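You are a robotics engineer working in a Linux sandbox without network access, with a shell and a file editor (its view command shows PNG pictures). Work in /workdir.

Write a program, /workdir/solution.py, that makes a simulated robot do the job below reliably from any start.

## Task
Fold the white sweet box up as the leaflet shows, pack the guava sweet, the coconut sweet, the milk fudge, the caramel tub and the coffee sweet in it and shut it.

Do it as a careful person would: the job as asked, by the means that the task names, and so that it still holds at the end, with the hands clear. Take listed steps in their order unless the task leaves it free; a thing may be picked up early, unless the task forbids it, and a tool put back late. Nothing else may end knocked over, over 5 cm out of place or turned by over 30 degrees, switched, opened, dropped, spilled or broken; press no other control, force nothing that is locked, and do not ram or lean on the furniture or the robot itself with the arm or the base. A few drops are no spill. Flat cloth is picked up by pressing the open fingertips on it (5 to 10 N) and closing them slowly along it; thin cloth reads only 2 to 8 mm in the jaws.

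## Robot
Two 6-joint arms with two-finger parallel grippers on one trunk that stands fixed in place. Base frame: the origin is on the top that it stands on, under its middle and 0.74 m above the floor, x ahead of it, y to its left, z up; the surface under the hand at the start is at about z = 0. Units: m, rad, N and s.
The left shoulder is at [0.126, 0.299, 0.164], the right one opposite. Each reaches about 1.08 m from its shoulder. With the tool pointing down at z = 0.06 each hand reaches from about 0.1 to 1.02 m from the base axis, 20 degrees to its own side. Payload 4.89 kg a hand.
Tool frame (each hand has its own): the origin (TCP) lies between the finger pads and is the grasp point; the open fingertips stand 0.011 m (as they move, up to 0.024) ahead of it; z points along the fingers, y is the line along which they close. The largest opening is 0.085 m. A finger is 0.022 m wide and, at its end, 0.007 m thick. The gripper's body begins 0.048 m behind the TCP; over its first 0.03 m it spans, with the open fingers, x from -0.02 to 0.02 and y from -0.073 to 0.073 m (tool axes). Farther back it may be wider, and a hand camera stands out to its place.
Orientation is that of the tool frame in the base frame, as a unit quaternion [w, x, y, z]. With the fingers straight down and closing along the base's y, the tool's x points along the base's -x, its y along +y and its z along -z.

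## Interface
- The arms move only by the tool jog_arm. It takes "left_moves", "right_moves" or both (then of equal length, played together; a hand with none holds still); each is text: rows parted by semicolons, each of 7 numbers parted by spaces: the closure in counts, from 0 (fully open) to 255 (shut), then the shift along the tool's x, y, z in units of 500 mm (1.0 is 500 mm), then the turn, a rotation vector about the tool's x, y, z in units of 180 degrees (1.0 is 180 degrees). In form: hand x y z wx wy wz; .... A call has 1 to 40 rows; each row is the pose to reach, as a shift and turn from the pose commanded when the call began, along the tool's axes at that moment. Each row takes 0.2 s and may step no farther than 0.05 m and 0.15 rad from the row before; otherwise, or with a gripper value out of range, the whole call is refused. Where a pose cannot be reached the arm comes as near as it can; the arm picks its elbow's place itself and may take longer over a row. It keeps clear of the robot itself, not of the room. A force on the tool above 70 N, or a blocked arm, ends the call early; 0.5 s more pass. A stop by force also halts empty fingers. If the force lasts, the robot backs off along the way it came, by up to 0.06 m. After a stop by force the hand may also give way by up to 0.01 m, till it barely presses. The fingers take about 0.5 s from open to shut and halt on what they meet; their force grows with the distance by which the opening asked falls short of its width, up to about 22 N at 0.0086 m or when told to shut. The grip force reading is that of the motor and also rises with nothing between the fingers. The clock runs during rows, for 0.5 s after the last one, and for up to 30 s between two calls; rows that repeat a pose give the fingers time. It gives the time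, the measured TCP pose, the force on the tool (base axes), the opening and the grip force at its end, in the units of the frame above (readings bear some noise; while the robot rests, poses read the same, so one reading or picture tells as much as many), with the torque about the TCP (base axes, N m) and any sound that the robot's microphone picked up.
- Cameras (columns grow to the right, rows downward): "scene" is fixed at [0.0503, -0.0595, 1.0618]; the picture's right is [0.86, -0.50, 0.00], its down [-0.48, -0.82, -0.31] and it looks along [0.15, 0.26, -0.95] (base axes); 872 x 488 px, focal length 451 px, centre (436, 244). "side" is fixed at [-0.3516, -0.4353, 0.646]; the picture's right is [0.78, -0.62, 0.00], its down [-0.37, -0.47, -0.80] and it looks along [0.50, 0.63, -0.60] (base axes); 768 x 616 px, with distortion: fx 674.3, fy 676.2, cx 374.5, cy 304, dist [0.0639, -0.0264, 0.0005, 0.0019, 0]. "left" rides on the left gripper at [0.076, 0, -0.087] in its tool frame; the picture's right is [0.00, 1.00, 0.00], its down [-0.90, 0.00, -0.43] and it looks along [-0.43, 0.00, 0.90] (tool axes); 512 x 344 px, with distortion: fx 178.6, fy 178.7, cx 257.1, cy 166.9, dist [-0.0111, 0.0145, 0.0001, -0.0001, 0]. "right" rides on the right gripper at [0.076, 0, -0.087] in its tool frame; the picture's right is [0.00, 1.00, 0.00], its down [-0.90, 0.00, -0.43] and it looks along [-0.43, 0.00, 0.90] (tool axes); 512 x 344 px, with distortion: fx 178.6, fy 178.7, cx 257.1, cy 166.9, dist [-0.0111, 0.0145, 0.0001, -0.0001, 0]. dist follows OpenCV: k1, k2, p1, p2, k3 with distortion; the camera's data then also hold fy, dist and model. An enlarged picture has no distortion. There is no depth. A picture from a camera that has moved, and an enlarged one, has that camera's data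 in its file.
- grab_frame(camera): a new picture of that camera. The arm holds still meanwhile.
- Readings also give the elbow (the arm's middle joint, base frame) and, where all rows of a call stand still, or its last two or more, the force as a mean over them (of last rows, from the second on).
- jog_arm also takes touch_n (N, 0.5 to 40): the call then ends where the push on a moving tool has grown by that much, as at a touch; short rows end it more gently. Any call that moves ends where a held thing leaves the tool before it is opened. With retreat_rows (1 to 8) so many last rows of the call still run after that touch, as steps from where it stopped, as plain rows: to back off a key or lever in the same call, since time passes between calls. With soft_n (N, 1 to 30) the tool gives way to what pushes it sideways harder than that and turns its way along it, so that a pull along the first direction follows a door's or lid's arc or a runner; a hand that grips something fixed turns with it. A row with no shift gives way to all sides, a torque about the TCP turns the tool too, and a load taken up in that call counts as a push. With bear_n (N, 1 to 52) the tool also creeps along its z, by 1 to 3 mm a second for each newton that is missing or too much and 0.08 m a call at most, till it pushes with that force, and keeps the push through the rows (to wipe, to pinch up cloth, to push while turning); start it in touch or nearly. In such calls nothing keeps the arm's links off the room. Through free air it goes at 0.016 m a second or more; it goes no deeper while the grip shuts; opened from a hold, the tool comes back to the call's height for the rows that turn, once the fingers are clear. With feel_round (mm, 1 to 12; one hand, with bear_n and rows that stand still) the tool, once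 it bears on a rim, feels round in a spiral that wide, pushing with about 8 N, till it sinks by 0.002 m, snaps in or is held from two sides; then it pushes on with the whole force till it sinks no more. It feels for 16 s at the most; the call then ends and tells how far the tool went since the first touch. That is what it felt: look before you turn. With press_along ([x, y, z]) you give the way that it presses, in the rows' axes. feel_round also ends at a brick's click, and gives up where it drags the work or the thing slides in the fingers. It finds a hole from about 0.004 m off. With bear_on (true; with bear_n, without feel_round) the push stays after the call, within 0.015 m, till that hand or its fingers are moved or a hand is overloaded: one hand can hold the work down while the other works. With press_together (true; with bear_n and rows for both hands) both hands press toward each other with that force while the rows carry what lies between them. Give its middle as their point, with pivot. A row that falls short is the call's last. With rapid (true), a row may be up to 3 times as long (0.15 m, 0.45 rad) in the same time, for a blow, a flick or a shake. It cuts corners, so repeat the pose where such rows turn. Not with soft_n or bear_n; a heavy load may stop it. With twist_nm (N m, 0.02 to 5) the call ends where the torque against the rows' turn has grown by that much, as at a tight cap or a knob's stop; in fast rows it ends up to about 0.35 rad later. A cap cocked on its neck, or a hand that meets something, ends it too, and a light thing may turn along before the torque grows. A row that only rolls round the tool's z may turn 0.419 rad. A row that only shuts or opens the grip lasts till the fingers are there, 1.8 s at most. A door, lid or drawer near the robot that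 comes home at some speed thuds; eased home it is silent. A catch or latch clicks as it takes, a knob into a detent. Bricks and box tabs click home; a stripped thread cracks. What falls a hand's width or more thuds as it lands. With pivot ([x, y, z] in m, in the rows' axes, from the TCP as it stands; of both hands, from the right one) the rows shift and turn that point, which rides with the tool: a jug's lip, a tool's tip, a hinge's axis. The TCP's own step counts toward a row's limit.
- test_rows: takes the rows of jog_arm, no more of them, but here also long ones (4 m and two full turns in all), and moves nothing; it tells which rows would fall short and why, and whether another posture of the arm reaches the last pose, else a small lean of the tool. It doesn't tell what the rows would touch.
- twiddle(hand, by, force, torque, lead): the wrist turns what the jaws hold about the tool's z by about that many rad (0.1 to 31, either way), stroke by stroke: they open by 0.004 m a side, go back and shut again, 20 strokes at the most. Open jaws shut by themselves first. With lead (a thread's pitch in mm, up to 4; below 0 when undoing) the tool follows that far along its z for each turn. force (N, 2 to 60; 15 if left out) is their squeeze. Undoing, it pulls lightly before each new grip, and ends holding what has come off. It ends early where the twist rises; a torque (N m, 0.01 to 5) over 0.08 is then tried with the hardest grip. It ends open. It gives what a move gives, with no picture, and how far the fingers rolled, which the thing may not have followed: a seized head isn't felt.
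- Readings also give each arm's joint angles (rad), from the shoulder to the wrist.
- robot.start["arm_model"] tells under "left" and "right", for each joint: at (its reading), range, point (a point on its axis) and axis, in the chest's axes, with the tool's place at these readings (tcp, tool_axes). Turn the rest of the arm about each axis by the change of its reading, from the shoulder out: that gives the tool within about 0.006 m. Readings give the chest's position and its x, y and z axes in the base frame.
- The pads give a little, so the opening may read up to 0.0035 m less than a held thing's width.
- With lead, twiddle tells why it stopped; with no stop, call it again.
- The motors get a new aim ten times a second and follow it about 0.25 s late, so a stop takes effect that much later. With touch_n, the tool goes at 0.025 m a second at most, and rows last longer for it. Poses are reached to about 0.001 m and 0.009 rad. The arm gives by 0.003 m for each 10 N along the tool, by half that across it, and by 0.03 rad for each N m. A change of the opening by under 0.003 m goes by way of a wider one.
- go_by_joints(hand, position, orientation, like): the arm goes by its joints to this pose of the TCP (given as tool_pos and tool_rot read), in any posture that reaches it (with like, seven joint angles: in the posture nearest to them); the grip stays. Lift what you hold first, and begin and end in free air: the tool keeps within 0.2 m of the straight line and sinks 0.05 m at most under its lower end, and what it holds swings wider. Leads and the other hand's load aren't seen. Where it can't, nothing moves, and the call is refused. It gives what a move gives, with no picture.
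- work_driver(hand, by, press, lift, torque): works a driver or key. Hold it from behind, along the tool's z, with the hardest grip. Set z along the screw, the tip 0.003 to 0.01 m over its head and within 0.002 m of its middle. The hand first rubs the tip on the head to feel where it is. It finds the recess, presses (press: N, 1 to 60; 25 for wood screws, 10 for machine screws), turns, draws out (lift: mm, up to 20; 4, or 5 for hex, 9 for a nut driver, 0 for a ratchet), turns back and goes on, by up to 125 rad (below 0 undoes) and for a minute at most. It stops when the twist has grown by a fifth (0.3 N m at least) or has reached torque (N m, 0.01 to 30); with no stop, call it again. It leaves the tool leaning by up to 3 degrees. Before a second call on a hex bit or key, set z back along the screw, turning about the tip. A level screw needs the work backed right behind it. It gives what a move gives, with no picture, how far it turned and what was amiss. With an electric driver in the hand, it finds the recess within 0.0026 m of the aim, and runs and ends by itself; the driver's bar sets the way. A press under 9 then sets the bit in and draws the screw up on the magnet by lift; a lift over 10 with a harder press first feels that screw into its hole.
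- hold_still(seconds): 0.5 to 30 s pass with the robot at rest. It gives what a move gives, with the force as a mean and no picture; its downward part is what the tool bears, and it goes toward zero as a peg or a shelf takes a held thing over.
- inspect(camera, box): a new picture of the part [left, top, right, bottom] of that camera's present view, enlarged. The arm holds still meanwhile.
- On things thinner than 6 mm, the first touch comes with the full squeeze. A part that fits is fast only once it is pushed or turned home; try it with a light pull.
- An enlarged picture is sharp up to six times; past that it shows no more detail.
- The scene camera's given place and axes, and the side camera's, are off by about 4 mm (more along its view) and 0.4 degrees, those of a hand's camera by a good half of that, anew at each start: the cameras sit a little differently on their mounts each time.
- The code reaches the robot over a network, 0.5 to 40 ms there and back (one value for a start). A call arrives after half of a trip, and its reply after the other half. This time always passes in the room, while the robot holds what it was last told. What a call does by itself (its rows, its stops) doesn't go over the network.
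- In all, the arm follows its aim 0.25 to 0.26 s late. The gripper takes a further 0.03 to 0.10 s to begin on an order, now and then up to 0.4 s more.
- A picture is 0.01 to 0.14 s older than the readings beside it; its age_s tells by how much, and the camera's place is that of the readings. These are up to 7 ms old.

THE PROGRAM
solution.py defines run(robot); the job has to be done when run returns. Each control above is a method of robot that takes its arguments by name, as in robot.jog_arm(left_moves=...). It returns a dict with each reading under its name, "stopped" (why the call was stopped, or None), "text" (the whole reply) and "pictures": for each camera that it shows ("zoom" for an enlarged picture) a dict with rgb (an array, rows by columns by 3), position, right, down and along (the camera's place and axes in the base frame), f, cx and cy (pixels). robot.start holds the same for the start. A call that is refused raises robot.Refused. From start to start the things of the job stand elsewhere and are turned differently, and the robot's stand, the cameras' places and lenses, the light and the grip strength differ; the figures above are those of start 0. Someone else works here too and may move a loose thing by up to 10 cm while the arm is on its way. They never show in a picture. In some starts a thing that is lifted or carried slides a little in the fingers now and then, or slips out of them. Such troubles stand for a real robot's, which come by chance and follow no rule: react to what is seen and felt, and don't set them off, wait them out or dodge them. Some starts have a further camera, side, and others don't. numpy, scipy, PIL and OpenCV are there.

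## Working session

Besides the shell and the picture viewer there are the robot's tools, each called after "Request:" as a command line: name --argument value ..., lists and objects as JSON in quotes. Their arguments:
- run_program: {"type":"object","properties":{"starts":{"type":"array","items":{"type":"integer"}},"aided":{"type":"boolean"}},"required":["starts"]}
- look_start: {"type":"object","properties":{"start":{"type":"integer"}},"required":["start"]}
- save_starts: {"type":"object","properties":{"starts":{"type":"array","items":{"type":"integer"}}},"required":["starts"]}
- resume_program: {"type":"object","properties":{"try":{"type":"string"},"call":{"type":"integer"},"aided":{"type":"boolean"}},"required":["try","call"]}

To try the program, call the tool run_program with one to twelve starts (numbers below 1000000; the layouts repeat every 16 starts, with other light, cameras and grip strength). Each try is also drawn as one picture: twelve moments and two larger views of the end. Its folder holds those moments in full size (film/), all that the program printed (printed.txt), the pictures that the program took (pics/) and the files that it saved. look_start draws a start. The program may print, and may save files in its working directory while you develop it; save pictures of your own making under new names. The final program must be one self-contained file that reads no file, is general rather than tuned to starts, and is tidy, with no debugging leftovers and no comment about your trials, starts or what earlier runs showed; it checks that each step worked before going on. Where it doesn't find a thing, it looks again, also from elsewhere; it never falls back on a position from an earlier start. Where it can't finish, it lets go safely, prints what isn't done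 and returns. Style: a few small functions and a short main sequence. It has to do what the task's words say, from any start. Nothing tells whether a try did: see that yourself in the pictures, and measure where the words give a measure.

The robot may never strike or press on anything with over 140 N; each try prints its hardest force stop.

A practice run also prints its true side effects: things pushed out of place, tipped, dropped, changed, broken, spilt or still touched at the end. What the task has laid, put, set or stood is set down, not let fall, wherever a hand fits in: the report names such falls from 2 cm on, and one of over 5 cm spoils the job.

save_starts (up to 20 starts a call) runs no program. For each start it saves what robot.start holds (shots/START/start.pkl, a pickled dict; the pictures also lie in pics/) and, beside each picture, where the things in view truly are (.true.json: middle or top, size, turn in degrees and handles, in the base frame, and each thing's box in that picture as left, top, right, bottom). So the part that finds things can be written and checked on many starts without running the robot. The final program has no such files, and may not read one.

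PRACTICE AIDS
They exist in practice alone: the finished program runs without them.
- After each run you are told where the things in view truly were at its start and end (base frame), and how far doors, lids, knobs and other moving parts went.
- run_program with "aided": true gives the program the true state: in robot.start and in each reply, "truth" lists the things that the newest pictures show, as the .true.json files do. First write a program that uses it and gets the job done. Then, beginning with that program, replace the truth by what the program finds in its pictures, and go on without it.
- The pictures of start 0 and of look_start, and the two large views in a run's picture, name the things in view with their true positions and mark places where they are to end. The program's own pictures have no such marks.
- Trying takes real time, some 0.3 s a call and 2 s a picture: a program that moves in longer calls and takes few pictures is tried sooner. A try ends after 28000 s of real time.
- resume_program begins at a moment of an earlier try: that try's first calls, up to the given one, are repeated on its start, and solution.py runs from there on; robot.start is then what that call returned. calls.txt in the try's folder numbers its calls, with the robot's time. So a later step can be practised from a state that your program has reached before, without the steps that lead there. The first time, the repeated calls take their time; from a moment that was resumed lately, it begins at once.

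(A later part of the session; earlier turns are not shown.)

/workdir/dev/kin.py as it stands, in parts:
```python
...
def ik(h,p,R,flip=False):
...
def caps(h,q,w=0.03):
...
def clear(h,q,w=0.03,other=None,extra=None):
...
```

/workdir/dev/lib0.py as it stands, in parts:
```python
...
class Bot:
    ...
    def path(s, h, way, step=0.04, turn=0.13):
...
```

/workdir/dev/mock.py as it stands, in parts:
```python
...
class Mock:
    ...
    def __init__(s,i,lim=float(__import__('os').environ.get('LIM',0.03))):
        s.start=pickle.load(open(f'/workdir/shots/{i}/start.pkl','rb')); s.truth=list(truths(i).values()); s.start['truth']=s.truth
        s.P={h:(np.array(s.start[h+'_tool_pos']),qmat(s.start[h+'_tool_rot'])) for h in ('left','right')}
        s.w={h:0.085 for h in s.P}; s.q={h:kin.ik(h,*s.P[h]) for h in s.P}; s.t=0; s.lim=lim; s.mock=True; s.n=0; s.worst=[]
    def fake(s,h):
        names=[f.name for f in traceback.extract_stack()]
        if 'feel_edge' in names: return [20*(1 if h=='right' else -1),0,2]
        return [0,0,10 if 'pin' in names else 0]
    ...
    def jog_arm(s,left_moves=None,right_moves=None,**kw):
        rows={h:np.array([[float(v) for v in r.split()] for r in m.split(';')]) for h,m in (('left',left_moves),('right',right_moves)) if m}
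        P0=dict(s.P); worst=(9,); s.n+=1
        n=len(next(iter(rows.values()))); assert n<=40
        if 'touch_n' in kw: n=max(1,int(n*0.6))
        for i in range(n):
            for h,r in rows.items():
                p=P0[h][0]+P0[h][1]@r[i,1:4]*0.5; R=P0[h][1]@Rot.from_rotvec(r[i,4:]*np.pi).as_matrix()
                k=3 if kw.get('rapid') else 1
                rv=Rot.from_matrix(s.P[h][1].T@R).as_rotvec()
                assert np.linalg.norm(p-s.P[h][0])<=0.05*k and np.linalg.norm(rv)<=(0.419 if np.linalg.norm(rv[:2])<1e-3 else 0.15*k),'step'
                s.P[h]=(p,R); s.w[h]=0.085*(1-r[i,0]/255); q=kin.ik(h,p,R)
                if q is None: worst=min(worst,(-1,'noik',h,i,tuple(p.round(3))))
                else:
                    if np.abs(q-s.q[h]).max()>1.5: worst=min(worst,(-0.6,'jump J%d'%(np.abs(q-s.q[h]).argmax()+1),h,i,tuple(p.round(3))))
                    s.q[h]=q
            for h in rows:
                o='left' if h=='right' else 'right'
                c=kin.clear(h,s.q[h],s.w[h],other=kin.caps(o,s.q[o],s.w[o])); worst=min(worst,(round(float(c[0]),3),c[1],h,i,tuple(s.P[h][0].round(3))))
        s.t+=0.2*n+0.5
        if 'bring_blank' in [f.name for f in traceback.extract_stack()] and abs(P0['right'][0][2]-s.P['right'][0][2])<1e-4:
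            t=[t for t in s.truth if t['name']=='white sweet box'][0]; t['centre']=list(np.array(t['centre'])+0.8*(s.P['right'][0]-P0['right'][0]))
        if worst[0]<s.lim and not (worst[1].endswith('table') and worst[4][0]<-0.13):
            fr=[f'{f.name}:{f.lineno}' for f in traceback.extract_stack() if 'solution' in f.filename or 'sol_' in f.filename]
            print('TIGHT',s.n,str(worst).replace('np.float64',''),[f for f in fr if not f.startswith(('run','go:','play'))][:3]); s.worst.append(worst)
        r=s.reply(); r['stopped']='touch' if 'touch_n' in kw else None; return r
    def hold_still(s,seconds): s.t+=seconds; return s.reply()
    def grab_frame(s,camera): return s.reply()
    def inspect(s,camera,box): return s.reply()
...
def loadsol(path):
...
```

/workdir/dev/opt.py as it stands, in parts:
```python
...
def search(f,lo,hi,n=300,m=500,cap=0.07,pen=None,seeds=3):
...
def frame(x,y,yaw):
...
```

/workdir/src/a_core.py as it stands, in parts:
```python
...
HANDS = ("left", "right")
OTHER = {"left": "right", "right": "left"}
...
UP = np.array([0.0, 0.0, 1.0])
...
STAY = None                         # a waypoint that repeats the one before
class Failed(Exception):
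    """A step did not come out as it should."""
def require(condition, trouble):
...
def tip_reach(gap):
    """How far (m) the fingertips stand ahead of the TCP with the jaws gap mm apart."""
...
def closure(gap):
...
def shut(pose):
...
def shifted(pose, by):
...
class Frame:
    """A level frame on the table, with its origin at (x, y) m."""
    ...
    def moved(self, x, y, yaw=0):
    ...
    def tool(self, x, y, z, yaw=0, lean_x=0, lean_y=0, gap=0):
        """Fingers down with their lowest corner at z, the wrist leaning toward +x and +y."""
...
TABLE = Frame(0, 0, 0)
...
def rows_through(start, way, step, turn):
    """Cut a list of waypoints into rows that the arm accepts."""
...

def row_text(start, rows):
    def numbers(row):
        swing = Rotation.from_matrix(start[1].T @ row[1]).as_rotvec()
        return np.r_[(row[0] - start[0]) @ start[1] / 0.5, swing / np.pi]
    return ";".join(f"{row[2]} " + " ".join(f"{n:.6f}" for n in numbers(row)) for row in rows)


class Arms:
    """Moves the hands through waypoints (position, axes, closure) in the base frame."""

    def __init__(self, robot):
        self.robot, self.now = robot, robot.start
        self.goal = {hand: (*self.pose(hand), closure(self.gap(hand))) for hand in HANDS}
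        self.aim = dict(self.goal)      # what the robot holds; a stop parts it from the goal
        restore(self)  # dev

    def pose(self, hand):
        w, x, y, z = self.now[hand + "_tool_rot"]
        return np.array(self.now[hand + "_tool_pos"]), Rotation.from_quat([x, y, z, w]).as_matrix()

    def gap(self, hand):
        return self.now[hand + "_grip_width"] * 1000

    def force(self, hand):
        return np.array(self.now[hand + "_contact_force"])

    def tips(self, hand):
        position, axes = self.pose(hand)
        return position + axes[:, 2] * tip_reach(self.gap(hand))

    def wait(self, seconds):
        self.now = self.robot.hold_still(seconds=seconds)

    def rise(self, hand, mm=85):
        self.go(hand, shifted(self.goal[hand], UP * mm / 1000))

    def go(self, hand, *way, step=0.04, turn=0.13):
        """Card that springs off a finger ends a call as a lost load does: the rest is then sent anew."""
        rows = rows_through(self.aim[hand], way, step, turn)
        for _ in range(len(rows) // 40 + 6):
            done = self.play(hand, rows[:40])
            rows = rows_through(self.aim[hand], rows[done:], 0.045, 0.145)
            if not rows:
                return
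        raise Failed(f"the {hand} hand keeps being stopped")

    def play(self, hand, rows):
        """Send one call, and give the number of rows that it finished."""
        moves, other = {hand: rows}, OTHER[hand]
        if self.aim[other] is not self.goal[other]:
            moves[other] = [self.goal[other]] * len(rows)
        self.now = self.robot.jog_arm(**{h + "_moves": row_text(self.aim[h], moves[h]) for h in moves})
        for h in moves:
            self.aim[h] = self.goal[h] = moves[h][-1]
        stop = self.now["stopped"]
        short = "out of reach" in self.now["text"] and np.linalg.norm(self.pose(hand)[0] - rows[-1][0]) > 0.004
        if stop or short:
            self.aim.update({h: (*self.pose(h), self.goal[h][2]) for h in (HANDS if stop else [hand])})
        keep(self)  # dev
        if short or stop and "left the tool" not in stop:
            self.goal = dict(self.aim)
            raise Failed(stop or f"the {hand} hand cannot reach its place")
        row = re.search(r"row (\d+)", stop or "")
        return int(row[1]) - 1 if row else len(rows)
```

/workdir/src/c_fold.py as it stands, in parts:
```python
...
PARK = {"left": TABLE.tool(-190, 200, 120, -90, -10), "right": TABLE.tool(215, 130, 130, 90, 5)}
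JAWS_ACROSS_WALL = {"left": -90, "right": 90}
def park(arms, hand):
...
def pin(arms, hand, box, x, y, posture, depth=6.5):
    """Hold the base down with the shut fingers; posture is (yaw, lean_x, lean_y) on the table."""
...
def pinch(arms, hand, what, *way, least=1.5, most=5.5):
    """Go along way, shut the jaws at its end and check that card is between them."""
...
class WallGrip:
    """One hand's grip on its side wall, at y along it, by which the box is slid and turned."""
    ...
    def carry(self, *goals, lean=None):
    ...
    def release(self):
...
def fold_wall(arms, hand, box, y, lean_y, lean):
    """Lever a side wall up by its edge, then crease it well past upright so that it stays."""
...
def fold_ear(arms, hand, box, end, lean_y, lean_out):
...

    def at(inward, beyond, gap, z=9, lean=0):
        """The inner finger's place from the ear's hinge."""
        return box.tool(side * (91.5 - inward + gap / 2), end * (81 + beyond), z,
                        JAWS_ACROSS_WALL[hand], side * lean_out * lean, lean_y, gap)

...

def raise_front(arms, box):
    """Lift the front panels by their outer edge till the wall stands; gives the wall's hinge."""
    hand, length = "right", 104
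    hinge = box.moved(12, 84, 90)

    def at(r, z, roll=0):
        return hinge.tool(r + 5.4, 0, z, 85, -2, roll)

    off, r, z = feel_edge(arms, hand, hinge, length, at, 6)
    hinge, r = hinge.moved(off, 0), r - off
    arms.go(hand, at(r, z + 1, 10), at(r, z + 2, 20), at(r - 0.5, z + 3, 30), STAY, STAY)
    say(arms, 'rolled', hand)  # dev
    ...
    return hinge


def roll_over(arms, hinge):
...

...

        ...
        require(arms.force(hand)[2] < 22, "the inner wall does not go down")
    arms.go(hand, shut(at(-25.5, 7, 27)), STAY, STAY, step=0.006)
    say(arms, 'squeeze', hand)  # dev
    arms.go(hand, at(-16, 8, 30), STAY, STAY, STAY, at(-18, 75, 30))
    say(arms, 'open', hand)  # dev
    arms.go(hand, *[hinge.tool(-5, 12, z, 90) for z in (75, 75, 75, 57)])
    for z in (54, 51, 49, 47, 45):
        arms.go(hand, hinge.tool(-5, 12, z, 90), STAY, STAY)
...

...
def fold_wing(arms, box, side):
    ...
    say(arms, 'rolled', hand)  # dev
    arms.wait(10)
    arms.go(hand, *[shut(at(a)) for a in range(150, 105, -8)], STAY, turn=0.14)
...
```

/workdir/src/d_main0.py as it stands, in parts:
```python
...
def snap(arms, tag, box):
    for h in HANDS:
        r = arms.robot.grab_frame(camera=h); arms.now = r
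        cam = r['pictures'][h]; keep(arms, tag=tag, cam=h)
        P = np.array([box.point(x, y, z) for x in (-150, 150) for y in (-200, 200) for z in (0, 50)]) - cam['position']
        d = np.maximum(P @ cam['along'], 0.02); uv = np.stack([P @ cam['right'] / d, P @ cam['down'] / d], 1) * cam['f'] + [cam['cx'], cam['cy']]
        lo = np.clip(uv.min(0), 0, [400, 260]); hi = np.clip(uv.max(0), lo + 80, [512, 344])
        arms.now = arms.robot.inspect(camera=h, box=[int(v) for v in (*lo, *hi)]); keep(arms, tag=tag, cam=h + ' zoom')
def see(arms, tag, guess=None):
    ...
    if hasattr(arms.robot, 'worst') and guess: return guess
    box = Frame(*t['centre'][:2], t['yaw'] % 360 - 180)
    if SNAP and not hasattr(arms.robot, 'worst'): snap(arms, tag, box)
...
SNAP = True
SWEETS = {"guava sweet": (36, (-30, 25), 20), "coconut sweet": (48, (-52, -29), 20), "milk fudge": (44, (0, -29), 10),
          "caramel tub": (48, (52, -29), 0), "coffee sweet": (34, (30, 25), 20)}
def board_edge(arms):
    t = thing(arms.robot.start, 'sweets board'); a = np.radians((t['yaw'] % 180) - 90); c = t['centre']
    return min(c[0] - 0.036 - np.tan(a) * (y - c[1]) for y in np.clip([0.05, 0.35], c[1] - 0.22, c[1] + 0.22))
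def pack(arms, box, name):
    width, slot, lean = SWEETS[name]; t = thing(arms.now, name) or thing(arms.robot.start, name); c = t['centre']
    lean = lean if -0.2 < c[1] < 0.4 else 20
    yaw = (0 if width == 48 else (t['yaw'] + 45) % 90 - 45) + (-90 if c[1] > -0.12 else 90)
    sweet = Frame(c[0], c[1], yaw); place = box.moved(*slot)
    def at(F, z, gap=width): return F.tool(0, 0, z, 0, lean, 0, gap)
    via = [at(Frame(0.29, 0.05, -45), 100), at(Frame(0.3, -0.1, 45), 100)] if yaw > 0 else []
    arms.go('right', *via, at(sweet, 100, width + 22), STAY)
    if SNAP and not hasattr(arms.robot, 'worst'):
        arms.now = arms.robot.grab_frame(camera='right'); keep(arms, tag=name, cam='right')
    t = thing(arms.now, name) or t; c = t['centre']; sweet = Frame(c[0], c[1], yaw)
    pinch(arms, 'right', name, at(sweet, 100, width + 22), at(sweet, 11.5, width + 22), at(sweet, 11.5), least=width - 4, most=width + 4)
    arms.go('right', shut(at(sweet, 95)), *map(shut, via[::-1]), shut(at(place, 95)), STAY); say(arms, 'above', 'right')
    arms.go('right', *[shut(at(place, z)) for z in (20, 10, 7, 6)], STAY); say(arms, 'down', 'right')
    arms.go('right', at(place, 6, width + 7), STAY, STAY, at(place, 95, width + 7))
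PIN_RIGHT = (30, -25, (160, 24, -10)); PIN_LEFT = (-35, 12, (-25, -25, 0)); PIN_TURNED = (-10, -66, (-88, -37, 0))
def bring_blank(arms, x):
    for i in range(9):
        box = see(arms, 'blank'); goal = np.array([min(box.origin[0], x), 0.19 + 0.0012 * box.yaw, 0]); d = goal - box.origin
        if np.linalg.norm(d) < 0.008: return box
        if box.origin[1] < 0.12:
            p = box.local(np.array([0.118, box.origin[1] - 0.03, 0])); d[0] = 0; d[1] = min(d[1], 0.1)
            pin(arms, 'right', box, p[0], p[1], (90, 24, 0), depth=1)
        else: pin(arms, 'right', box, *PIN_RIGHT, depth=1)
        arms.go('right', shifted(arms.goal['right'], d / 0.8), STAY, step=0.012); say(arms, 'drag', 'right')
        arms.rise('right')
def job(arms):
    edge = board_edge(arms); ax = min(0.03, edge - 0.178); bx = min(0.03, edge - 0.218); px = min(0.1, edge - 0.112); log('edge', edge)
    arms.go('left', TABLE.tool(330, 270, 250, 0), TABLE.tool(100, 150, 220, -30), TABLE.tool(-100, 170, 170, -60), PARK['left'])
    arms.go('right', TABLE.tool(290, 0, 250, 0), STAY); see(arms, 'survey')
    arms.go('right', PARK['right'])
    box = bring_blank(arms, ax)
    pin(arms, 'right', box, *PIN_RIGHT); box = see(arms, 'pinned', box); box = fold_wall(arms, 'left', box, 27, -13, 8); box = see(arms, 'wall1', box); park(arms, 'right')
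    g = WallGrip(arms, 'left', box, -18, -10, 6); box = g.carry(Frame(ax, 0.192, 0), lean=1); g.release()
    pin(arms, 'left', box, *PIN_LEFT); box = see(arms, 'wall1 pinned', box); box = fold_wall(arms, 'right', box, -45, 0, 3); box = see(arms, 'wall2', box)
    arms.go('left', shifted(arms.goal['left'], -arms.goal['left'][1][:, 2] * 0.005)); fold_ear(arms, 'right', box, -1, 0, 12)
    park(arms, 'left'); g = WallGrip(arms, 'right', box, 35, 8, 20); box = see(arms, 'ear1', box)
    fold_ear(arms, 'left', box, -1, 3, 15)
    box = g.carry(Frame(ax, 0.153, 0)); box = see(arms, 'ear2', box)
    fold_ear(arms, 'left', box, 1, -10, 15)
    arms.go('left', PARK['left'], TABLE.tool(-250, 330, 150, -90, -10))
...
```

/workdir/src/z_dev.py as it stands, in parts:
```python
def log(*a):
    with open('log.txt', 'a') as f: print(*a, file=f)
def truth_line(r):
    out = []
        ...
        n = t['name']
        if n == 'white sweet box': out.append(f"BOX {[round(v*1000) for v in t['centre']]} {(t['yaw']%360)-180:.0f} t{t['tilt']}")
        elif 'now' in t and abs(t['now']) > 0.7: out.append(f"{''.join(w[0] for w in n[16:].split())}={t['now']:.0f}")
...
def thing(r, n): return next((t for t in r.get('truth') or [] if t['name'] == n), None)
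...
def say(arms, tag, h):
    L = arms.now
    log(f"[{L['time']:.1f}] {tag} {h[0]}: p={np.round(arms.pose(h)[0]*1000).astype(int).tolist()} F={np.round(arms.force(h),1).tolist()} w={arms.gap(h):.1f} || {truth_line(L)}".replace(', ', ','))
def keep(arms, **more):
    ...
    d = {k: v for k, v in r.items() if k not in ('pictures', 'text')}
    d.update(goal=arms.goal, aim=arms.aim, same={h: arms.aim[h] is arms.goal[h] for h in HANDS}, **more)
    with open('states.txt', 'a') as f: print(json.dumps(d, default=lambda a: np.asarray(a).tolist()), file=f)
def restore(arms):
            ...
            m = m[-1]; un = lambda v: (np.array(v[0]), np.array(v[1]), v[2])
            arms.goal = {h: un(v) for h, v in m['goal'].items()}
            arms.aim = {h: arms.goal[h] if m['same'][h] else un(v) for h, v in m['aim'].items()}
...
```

```bash
cd /workdir; python3 - <<'E'
s=open('src/a_core.py').read()
a=s.index('def row_text'); s=s[:a]+'''class Arms:
    """Moves the hands through waypoints (position, axes, closure) in the base frame.

    After mirror() the hands swap their names and y its sign, in readings and moves alike.
    """

    def __init__(self, robot):
        self.robot, self.now = robot, robot.start
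        self.real, self.flip = {hand: hand for hand in HANDS}, np.ones(3)
        self.goal = {hand: (*self.pose(hand), closure(self.gap(hand))) for hand in HANDS}
        self.aim = dict(self.goal)      # what the robot holds; a stop parts it from the goal
        restore(self)  # dev

    def mirror(self):
        self.real, self.flip = OTHER, np.array([1, -1, 1])
        self.goal = {OTHER[hand]: (*self.reflect(position, axes), grip) for hand, (position, axes, grip) in self.goal.items()}
        self.aim = dict(self.goal)

    def reflect(self, position, axes):
        return position * self.flip, axes * np.outer(self.flip, self.flip)

    def reading(self, hand, name):
        return np.array(self.now[f"{self.real[hand]}_{name}"])

    def pose(self, hand):
        return self.reflect(self.reading(hand, "tool_pos"), Rotation.from_quat(np.roll(self.reading(hand, "tool_rot"), -1)).as_matrix())

    def gap(self, hand):
        return self.reading(hand, "grip_width") * 1000

    def force(self, hand):
        return self.reading(hand, "contact_force") * self.flip

    def tips(self, hand):
        position, axes = self.pose(hand)
        return position + axes[:, 2] * tip_reach(self.gap(hand))

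    def wait(self, seconds):
        self.now = self.robot.hold_still(seconds=seconds)

    def rise(self, hand, mm=85):
        self.go(hand, shifted(self.goal[hand], UP * mm / 1000))

    def go(self, hand, *way, step=0.04, turn=0.13):
        """Card that springs off a finger ends a call as a lost load does: the rest is then sent anew."""
        rows = rows_through(self.aim[hand], way, step, turn)
        for _ in range(len(rows) // 40 + 6):
            done = self.play(hand, rows[:40])
            rows = rows_through(self.aim[hand], rows[done:], 0.045, 0.145)
            if not rows:
                return
        raise Failed(f"the {self.real[hand]} hand keeps being stopped")

    def text(self, hand, rows):
        position, axes = self.aim[hand][:2]
        lines = []
        for row in rows:
            shift, swing = self.reflect((row[0] - position) @ axes, axes.T @ row[1])
            numbers = np.r_[shift / 0.5, Rotation.from_matrix(swing).as_rotvec() / np.pi]
            lines.append(f"{row[2]} " + " ".join(f"{n:.6f}" for n in numbers))
        return ";".join(lines)

    def play(self, hand, rows):
        """Send one call, and give the number of rows that it finished."""
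        moves, other = {hand: rows}, OTHER[hand]
        if self.aim[other] is not self.goal[other]:
            moves[other] = [self.goal[other]] * len(rows)
        self.now = self.robot.jog_arm(**{self.real[h] + "_moves": self.text(h, moves[h]) for h in moves})
        for h in moves:
            self.aim[h] = self.goal[h] = moves[h][-1]
        stop = self.now["stopped"]
        short = "out of reach" in self.now["text"] and np.linalg.norm(self.pose(hand)[0] - rows[-1][0]) > 0.004
        if stop or short:
            self.aim.update({h: (*self.pose(h), self.goal[h][2]) for h in (HANDS if stop else [hand])})
        keep(self)  # dev
        if short or stop and "left the tool" not in stop:
            self.goal = dict(self.aim)
            raise Failed(stop or f"the {self.real[hand]} hand cannot reach its place")
        row = re.search(r"row (\\d+)", stop or "")
        return int(row[1]) - 1 if row else len(rows)
'''
open('src/a_core.py','w').write(s)

s=open('src/z_dev.py').read()
s=s.replace("def truth_line(r):","def truth_line(r, m=False):")
s=s.replace("""out.append(f"BOX {[round(v*1000) for v in t['centre']]} {(t['yaw']%360)-180:.0f} t{t['tilt']}")""","""out.append(f"BOX {[round(v*1000*k) for v, k in zip(t['centre'], (1, -1 if m else 1, 1))]} {((-t['yaw'] if m else t['yaw'] - 180) + 135) % 360 - 135:.0f} t{t['tilt']}")""")
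s=s.replace("{truth_line(L)}","{truth_line(L, arms.flip[1] < 0)}")
s=s.replace("d.update(goal=","d.update(flip=arms.flip, goal=")
s=s.replace("            arms.goal = {h: un(v)","            if m.get('flip', [1, 1])[1] < 0: arms.mirror()\n            arms.goal = {h: un(v)")
open('src/z_dev.py','w').write(s)

s=open('src/c_fold.py').read()
a=s.index('    def at(inward, beyond'); b=s.index('def raise_front')
s=s[:a]+'''    def at(inward, beyond, gap, lean=0, z=15):
        """The inner finger's place from the ear's hinge."""
        return box.tool(side * (91.5 - inward + gap / 2), end * (81 + beyond), z,
                        JAWS_ACROSS_WALL[hand], side * lean_out * lean, lean_y, gap)

    arms.go(hand, at(-63, 38, 8, 1, 75), STAY, at(-63, 38, 8, 1), STAY)
    say(arms, 'beside', hand)  # dev
    arms.go(hand, at(-32, 44, 8, 1), at(-8, 46, 20, 1), at(14, 42, 38, 1), at(34, 26, 60, 1),
            at(33, 8, 60, 0.6), at(31, -10, 58, 0.2), at(26, -27, 52), STAY, step=0.012)
    say(arms, 'swept', hand)  # dev
    arms.go(hand, at(15, -27, 28), at(8, -27, 14), at(5, -27, 8), STAY, STAY, STAY)
    say(arms, 'pinched', hand)  # dev
    require(6.5 < arms.gap(hand) < 12, "an ear is not folded in")
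    arms.go(hand, *[at(gap - 4, -27, gap) for gap in (24, 38, 52, 62, 70)], STAY, STAY, step=0.015)
    say(arms, 'opened', hand)  # dev
    arms.go(hand, at(60, -30, 70), at(60, -30, 70, z=45), at(52, -22, 70, z=75), step=0.015)
    say(arms, 'ear', hand)  # dev


'''+s[b:]
s=s.replace("""    arms.go(hand, shut(at(-25.5, 7, 27)), STAY, STAY, step=0.006)
    say(arms, 'squeeze', hand)  # dev
    arms.go(hand, at(-16, 8, 30), STAY, STAY, STAY, at(-18, 75, 30))
""","""    for z in (10, 13, 16, 19):      # rising helps the tabs over the base
        arms.go(hand, shut(at(-25.5, z, 27)), STAY, STAY)
        say(arms, 'squeeze', hand)  # dev
        if arms.gap(hand) < 12:
            break
    require(arms.gap(hand) < 12, "the inner wall does not close on the ears")
    arms.go(hand, at(-16, z, 30), STAY, STAY, STAY, at(-18, 75, 30))
""").replace("for z in (54, 51, 49, 47, 45):","for z in (52, 49, 46, 43):").replace("arms.wait(10)","arms.wait(12)")
open('src/c_fold.py','w').write(s)

s=open('src/d_main0.py').read()
s=s.replace("grab_frame(camera=h); arms.now = r\n        cam = r['pictures'][h];","grab_frame(camera=arms.real[h]); arms.now = r\n        cam = r['pictures'][arms.real[h]];")
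s=s.replace("for z in (0, 50)]) - cam","for z in (0, 50)]) * arms.flip - cam").replace("inspect(camera=h,","inspect(camera=arms.real[h],").replace("grab_frame(camera='right')","grab_frame(camera=arms.real['right'])")
s=s.replace("box = Frame(*t['centre'][:2], t['yaw'] % 360 - 180)","box = Frame(*(t['centre'] * arms.flip)[:2], ((t['yaw'] - 180 if arms.flip[1] > 0 else -t['yaw']) + 135) % 360 - 135)")
s=s.replace("a = np.radians((t['yaw'] % 180) - 90); c = t['centre']","a = np.radians((t['yaw'] % 180) - 90) * arms.flip[1]; c = t['centre'] * arms.flip")
s=s.replace("(-30, 25)","(-30, 30)").replace("(30, 25)","(30, 30)").replace("-29)","-31)")
a=s.index('def pack('); b=s.index('PIN_RIGHT =')
s=s[:a]+'''def pack(arms, box, name):
    width, slot, lean = SWEETS[name]
    def find():
        t = thing(arms.now, name) or thing(arms.robot.start, name)
        return Frame(*(t['centre'] * arms.flip)[:2], (0 if width == 48 else (t['yaw'] * arms.flip[1] + 45) % 90 - 45) - 90)
    sweet = find(); place = box.moved(*slot); lean = lean if sweet.origin[1] < 0.4 else 20
    def at(F, z, gap=width): return F.tool(0, 0, z, 0, lean, 0, gap)
    arms.go('right', at(sweet, 100, width + 22), STAY)
    if SNAP and not hasattr(arms.robot, 'worst'):
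        arms.now = arms.robot.grab_frame(camera=arms.real['right']); keep(arms, tag=name, cam='right')
    sweet = find()
    pinch(arms, 'right', name, at(sweet, 100, width + 22), at(sweet, 12, width + 22), at(sweet, 12), least=width - 4, most=width + 4)
    arms.go('right', shut(at(sweet, 95)), shut(at(place, 95)), STAY); say(arms, 'above', 'right')
    arms.go('right', *[shut(at(place, z)) for z in (20, 12, 10)], STAY); say(arms, 'down', 'right')
    arms.go('right', at(place, 10, width + 7), STAY, STAY, at(place, 95, width + 7))
'''+s[b:]
a=s.index('def bring_blank'); b=s.index("    pin(arms, 'left', box, *PIN_LEFT)")
s=s[:a]+'''def bring_blank(arms, x):
    for i in range(9):
        box = see(arms, 'blank'); turned = box.yaw > 90; box = box.moved(0, 0, -180 * turned)
        goal = np.array([min(box.origin[0], x), 0.19 + 0.0012 * box.yaw, 0]); d = goal - box.origin
        if np.linalg.norm(d) < 0.008: return box, turned
        pin(arms, 'right', box, *PIN_RIGHT, depth=1)
        arms.go('right', shifted(arms.goal['right'], d / 0.8), STAY, step=0.012); say(arms, 'drag', 'right')
        arms.rise('right')
SURVEY = {'left': TABLE.tool(300, 200, 250, 0, 20, 0, 85), 'right': TABLE.tool(300, -200, 250, 0, 20, 0, 85)}
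def job(arms):
    for h in sorted(HANDS, key=lambda h: -abs(arms.pose(h)[0][1]) if False else abs(arms.pose(h)[0][1])): arms.go(h, SURVEY[h], STAY)
    if see(arms, 'survey').origin[1] < 0: arms.mirror()
    edge = board_edge(arms); ax = min(0.03, edge - 0.178); bx = min(0.03, edge - 0.218); px = min(0.1, edge - 0.112); log('edge', edge)
    arms.go('left', TABLE.tool(100, 150, 220, -30), TABLE.tool(-100, 170, 170, -60), PARK['left'])
    arms.go('right', TABLE.tool(290, 0, 220, 45), PARK['right'])
    box, turned = bring_blank(arms, ax)
    if turned:
        pin(arms, 'right', box, *PIN_RIGHT); see(arms, 'pinned r', box); box = fold_wall(arms, 'left', box, 27, -13, 8); park(arms, 'right'); arms.go('right', TABLE.tool(300, -50, 200, 90))
        g = WallGrip(arms, 'left', box, 0, 0, 10); g.carry(Frame(min(bx, 0), 0.235, 30), Frame(min(bx, 0), 0.235, 140), Frame(ax, 0.195, 180)); g.release()
        arms.go('left', TABLE.tool(100, 150, 170, 30), TABLE.tool(-100, 170, 170, -60), PARK['left']); arms.go('right', PARK['right'])
        box = see(arms, 'half turned', Frame(ax, 0.195, 0))
    pin(arms, 'right', box, *PIN_RIGHT); box = see(arms, 'pinned', box); box = fold_wall(arms, 'left', box, 27, -13, 8); box = see(arms, 'wall1', box); park(arms, 'right')
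    g = WallGrip(arms, 'left', box, -18, -10, 6); box = g.carry(Frame(ax, 0.192, 0), lean=1); g.release()
'''+s[b:]
s=s.replace("box = fold_wall(arms, 'right', box, -45, 0, 3); box = see(arms, 'wall2', box)","\n    if not turned: box = fold_wall(arms, 'right', box, -45, 0, 3); box = see(arms, 'wall2', box)")
s=s.replace("WallGrip(arms, 'right', box, 35, 8, 20)","WallGrip(arms, 'right', box, 35, 8, 19)")
open('src/d_main0.py','w').write(s)
s=open('dev/mock.py').read()
s=s.replace("and abs(P0['right'][0][2]-s.P['right'][0][2])<1e-4:","and abs(P0[hh][0][2]-s.P[hh][0][2])<1e-4:").replace("0.8*(s.P['right'][0]-P0['right'][0])","0.8*(s.P[hh][0]-P0[hh][0])").replace("        s.t+=0.2*n+0.5","        s.t+=0.2*n+0.5; hh=list(rows)[0]")
s=s.replace("return [20*(1 if h=='right' else -1),0,2]","return [20*np.sign(s.P[h][0][0]),0,2]")
s=s.replace("other=kin.caps(o,s.q[o],s.w[o]))","other=kin.caps(o,s.q[o],s.w[o]),extra={'rail':(np.array([-2,s.rail,0.18]),np.array([0.8,s.rail,0.18]),0.04)})").replace("s.worst=[]","s.worst=[]; s.rail=0.58 if i in (9,14) else 0.83")
open('dev/mock.py','w').write(s)
E
cat src/a_core.py src/c_fold.py src/z_dev.py src/d_main0.py > solution.py; LIM=0.034 python3 dev/mock.py 12 13 14 9 3 2 2>&1 | cut -c1-200
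```

```text
TIGHT 41 (0.028, 'w1/w3(o)', 'left', 4, ((-0.032), (0.139), (0.032))) ['job:624', 'fold_ear:342']
TIGHT 42 (0.031, 'w1/w3(o)', 'left', 0, ((-0.038), (0.142), (0.032))) ['job:624', 'fold_ear:344']
TIGHT 137 (0.032, 'f1/f2(o)', 'right', 4, ((0.152), (0.195), (0.123))) ['job:642', 'tuck_flap:506']
start 12 time 368 calls 152
TIGHT 41 (0.025, 'w1/w3(o)', 'left', 4, ((-0.036), (0.139), (0.032))) ['job:624', 'fold_ear:342']
TIGHT 42 (0.029, 'w1/w2(o)', 'left', 1, ((-0.042), (0.142), (0.047))) ['job:624', 'fold_ear:344']
TIGHT 51 (0.033, 'palm/bracket', 'right', 1, ((0.024), (0.103), (0.046))) ['job:629', 'release:253']
TIGHT 65 (0.033, 'w2/fore(o)', 'right', 5, ((0.097), (0.205), (0.115))) ['job:632', 'raise_front:362']
TIGHT 83 (0.031, 'cam/bracket', 'right', 5, ((0.067), (0.157), (0.043))) ['job:633', 'grip_front:263', 'pinch:215']
TIGHT 121 (0.03, 'cam/base(o)', 'right', 2, ((0.146), (0.271), (0.117))) ['job:640', 'pack:588']
TIGHT 126 (0.028, 'palm/base(o)', 'right', 6, ((0.205), (0.366), (0.12))) ['job:640', 'pack:588']
TIGHT 137 (0.032, 'f1/f2(o)', 'right', 4, ((0.143), (0.195), (0.123))) ['job:642', 'tuck_flap:506']
start 13 time 371 calls 152
TIGHT 50 (0.028, 'w1/w3(o)', 'right', 4, ((-0.03), (-0.139), (0.032))) ['job:624', 'fold_ear:342']
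TIGHT 51 (0.032, 'w1/w2(o)', 'right', 1, ((-0.036), (-0.142), (0.047))) ['job:624', 'fold_ear:344']
TIGHT 146 (0.032, 'f2/f1(o)', 'left', 4, ((0.152), (-0.195), (0.123))) ['job:642', 'tuck_flap:506']
start 14 time 397 calls 161
TIGHT 50 (0.028, 'w1/w3(o)', 'right', 4, ((-0.031), (-0.139), (0.032))) ['job:624', 'fold_ear:342']
TIGHT 51 (0.032, 'w1/w2(o)', 'right', 1, ((-0.037), (-0.142), (0.047))) ['job:624', 'fold_ear:344']
TIGHT 146 (0.032, 'f2/f1(o)', 'left', 4, ((0.152), (-0.195), (0.123))) ['job:642', 'tuck_flap:506']
start 9 time 398 calls 161
TIGHT 41 (0.028, 'w1/w3(o)', 'left', 4, ((-0.032), (0.139), (0.032))) ['job:624', 'fold_ear:342']
TIGHT 42 (0.031, 'w1/w3(o)', 'left', 0, ((-0.038), (0.142), (0.032))) ['job:624', 'fold_ear:344']
TIGHT 137 (0.032, 'f1/f2(o)', 'right', 4, ((0.152), (0.195), (0.123))) ['job:642', 'tuck_flap:506']
start 3 time 370 calls 152
TIGHT 41 (0.028, 'w1/w3(o)', 'left', 4, ((-0.032), (0.139), (0.032))) ['job:624', 'fold_ear:342']
TIGHT 42 (0.031, 'w1/w3(o)', 'left', 0, ((-0.038), (0.142), (0.032))) ['job:624', 'fold_ear:344']
TIGHT 51 (0.033, 'palm/bracket', 'right', 1, ((0.032), (0.103), (0.046))) ['job:629', 'release:253']
TIGHT 137 (0.032, 'f1/f2(o)', 'right', 4, ((0.151), (0.195), (0.123))) ['job:642', 'tuck_flap:506']
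start 2 time 367 calls 152
```

```bash
cd /workdir; cat > dev/k9.py <<'E'
import sys; sys.path.insert(0,'/workdir/dev')
import kin, numpy as np, itertools
from mock import loadsol
m=loadsol('/workdir/solution.py'); F=m.Frame
class G(m.WallGrip):
    def __init__(s,y,ly,lean): s.hand='right'; s.y=y; s.lean_y=ly; s.lean=lean
def ear(box,end,ly,lo):
    at=lambda i,b,gap,lean=0,z=15:(box.tool(-(91.5-i+gap/2),end*(81+b),z,-90,-lo*lean,ly,gap),gap)
    return [at(-63,38,8,1),at(34,26,60,1),at(33,8,60,.6),at(31,-10,58,.2),at(26,-27,52),at(5,-27,8),at(66,-27,70),at(60,-30,70,z=45),at(52,-22,70,z=75)]
def C(h,p,gap,oc=None):
    c=kin.clear(h,kin.ik(h,p[0],p[1]),gap/1000,other=oc); return round(float(c[0]),3),c[1]
Lp=m.PARK['left']; ol=kin.caps('left',kin.ik('left',Lp[0],Lp[1]),0); Lq=m.TABLE.tool(-250,330,150,-90,-10); ol2=kin.caps('left',kin.ik('left',Lq[0],Lq[1]),0)
res=[]; ax=0.027
for y,ly,lean in itertools.product((25,35,45,55),(4,8,12,16),(16,19,22)):
    g=G(y,ly,lean); out=[C('right',g.pose(F(ax,0.192,0),h,40),40,ol)+('grab',) for h in (22,85)]
    out+=[C('right',g.pose(f,22,3,l),3,ol2)+('turn',) for f,l in ((F(0.02,0.195,-15),lean*.8),(F(-0.013,0.195,-45),lean*.55),(F(-0.013,0.195,-70),lean*.3),(F(-0.013,0.205,-90),2),(F(0.03,0.205,-90),2))]
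    best=[]
    for box,end,lys in ((F(ax,0.192,0),-1,(-3,0,3,6)),(F(ax,0.153,0),1,(-13,-10,-7))):
        p=g.pose(box,22,3); oc=kin.caps('right',kin.ik('right',p[0],p[1]),0.003)
        best.append(max((min(C('left',q,gap,oc) for q,gap in ear(box,end,l,15)),l) for l in lys))
    res.append((min(min(out)[0],best[0][0][0],best[1][0][0]),y,ly,lean,min(out),best))
for r in sorted(res)[::-1][:10]: print(r)
E
python3 dev/k9.py
```

```text
(0.041, 35, 8, 22, (0.042, 'w2/tube', 'turn'), [((0.041, 'w1/w3(o)'), 6), ((0.053, 'cam/shoulder'), -13)])
(0.04, 55, 4, 22, (0.043, 'w2/tube', 'turn'), [((0.04, 'w1/w3(o)'), 6), ((0.053, 'cam/shoulder'), -13)])
(0.04, 25, 12, 22, (0.047, 'palm/bracket', 'turn'), [((0.04, 'w1/w3(o)'), 6), ((0.049, 'w1/w2(o)'), -13)])
(0.039, 45, 8, 22, (0.047, 'palm/bracket', 'turn'), [((0.039, 'w1/w3(o)'), 6), ((0.049, 'w1/w2(o)'), -13)])
(0.038, 55, 8, 22, (0.049, 'palm/bracket', 'turn'), [((0.038, 'w1/w3(o)'), 6), ((0.048, 'cam/shoulder'), -10)])
(0.038, 35, 12, 22, (0.047, 'palm/bracket', 'turn'), [((0.038, 'w1/w3(o)'), 6), ((0.048, 'cam/shoulder'), -10)])
(0.037, 45, 12, 22, (0.048, 'palm/bracket', 'turn'), [((0.037, 'w1/w2(o)'), 6), ((0.048, 'cam/shoulder'), -10)])
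(0.036, 25, 16, 22, (0.047, 'palm/bracket', 'turn'), [((0.036, 'w1/w2(o)'), 6), ((0.048, 'cam/shoulder'), -10)])
(0.035, 45, 4, 22, (0.035, 'w2/tube', 'turn'), [((0.042, 'w1/w3(o)'), 6), ((0.053, 'cam/shoulder'), -13)])
(0.034, 55, 12, 22, (0.05, 'palm/bracket', 'turn'), [((0.034, 'w1/w2(o)'), 6), ((0.044, 'w1/w2(o)'), -10)])
```

```bash
cd /workdir; sed -i "s/box, 35, 8, 19)/box, 35, 8, 21)/; s/fold_ear(arms, 'left', box, -1, 3, 15)/fold_ear(arms, 'left', box, -1, 6, 15)/; s/box, 1, -10, 15)/box, 1, -12, 15)/" src/d_main0.py; cat src/a_core.py src/c_fold.py src/z_dev.py src/d_main0.py > solution.py; LIM=0.031 python3 dev/mock.py 13 14 2>&1 | cut -c1-200
```

```text
TIGHT 121 (0.03, 'cam/base(o)', 'right', 2, ((0.146), (0.271), (0.117))) ['job:640', 'pack:588']
TIGHT 126 (0.028, 'palm/base(o)', 'right', 6, ((0.205), (0.366), (0.12))) ['job:640', 'pack:588']
start 13 time 371 calls 152
start 14 time 397 calls 161
```

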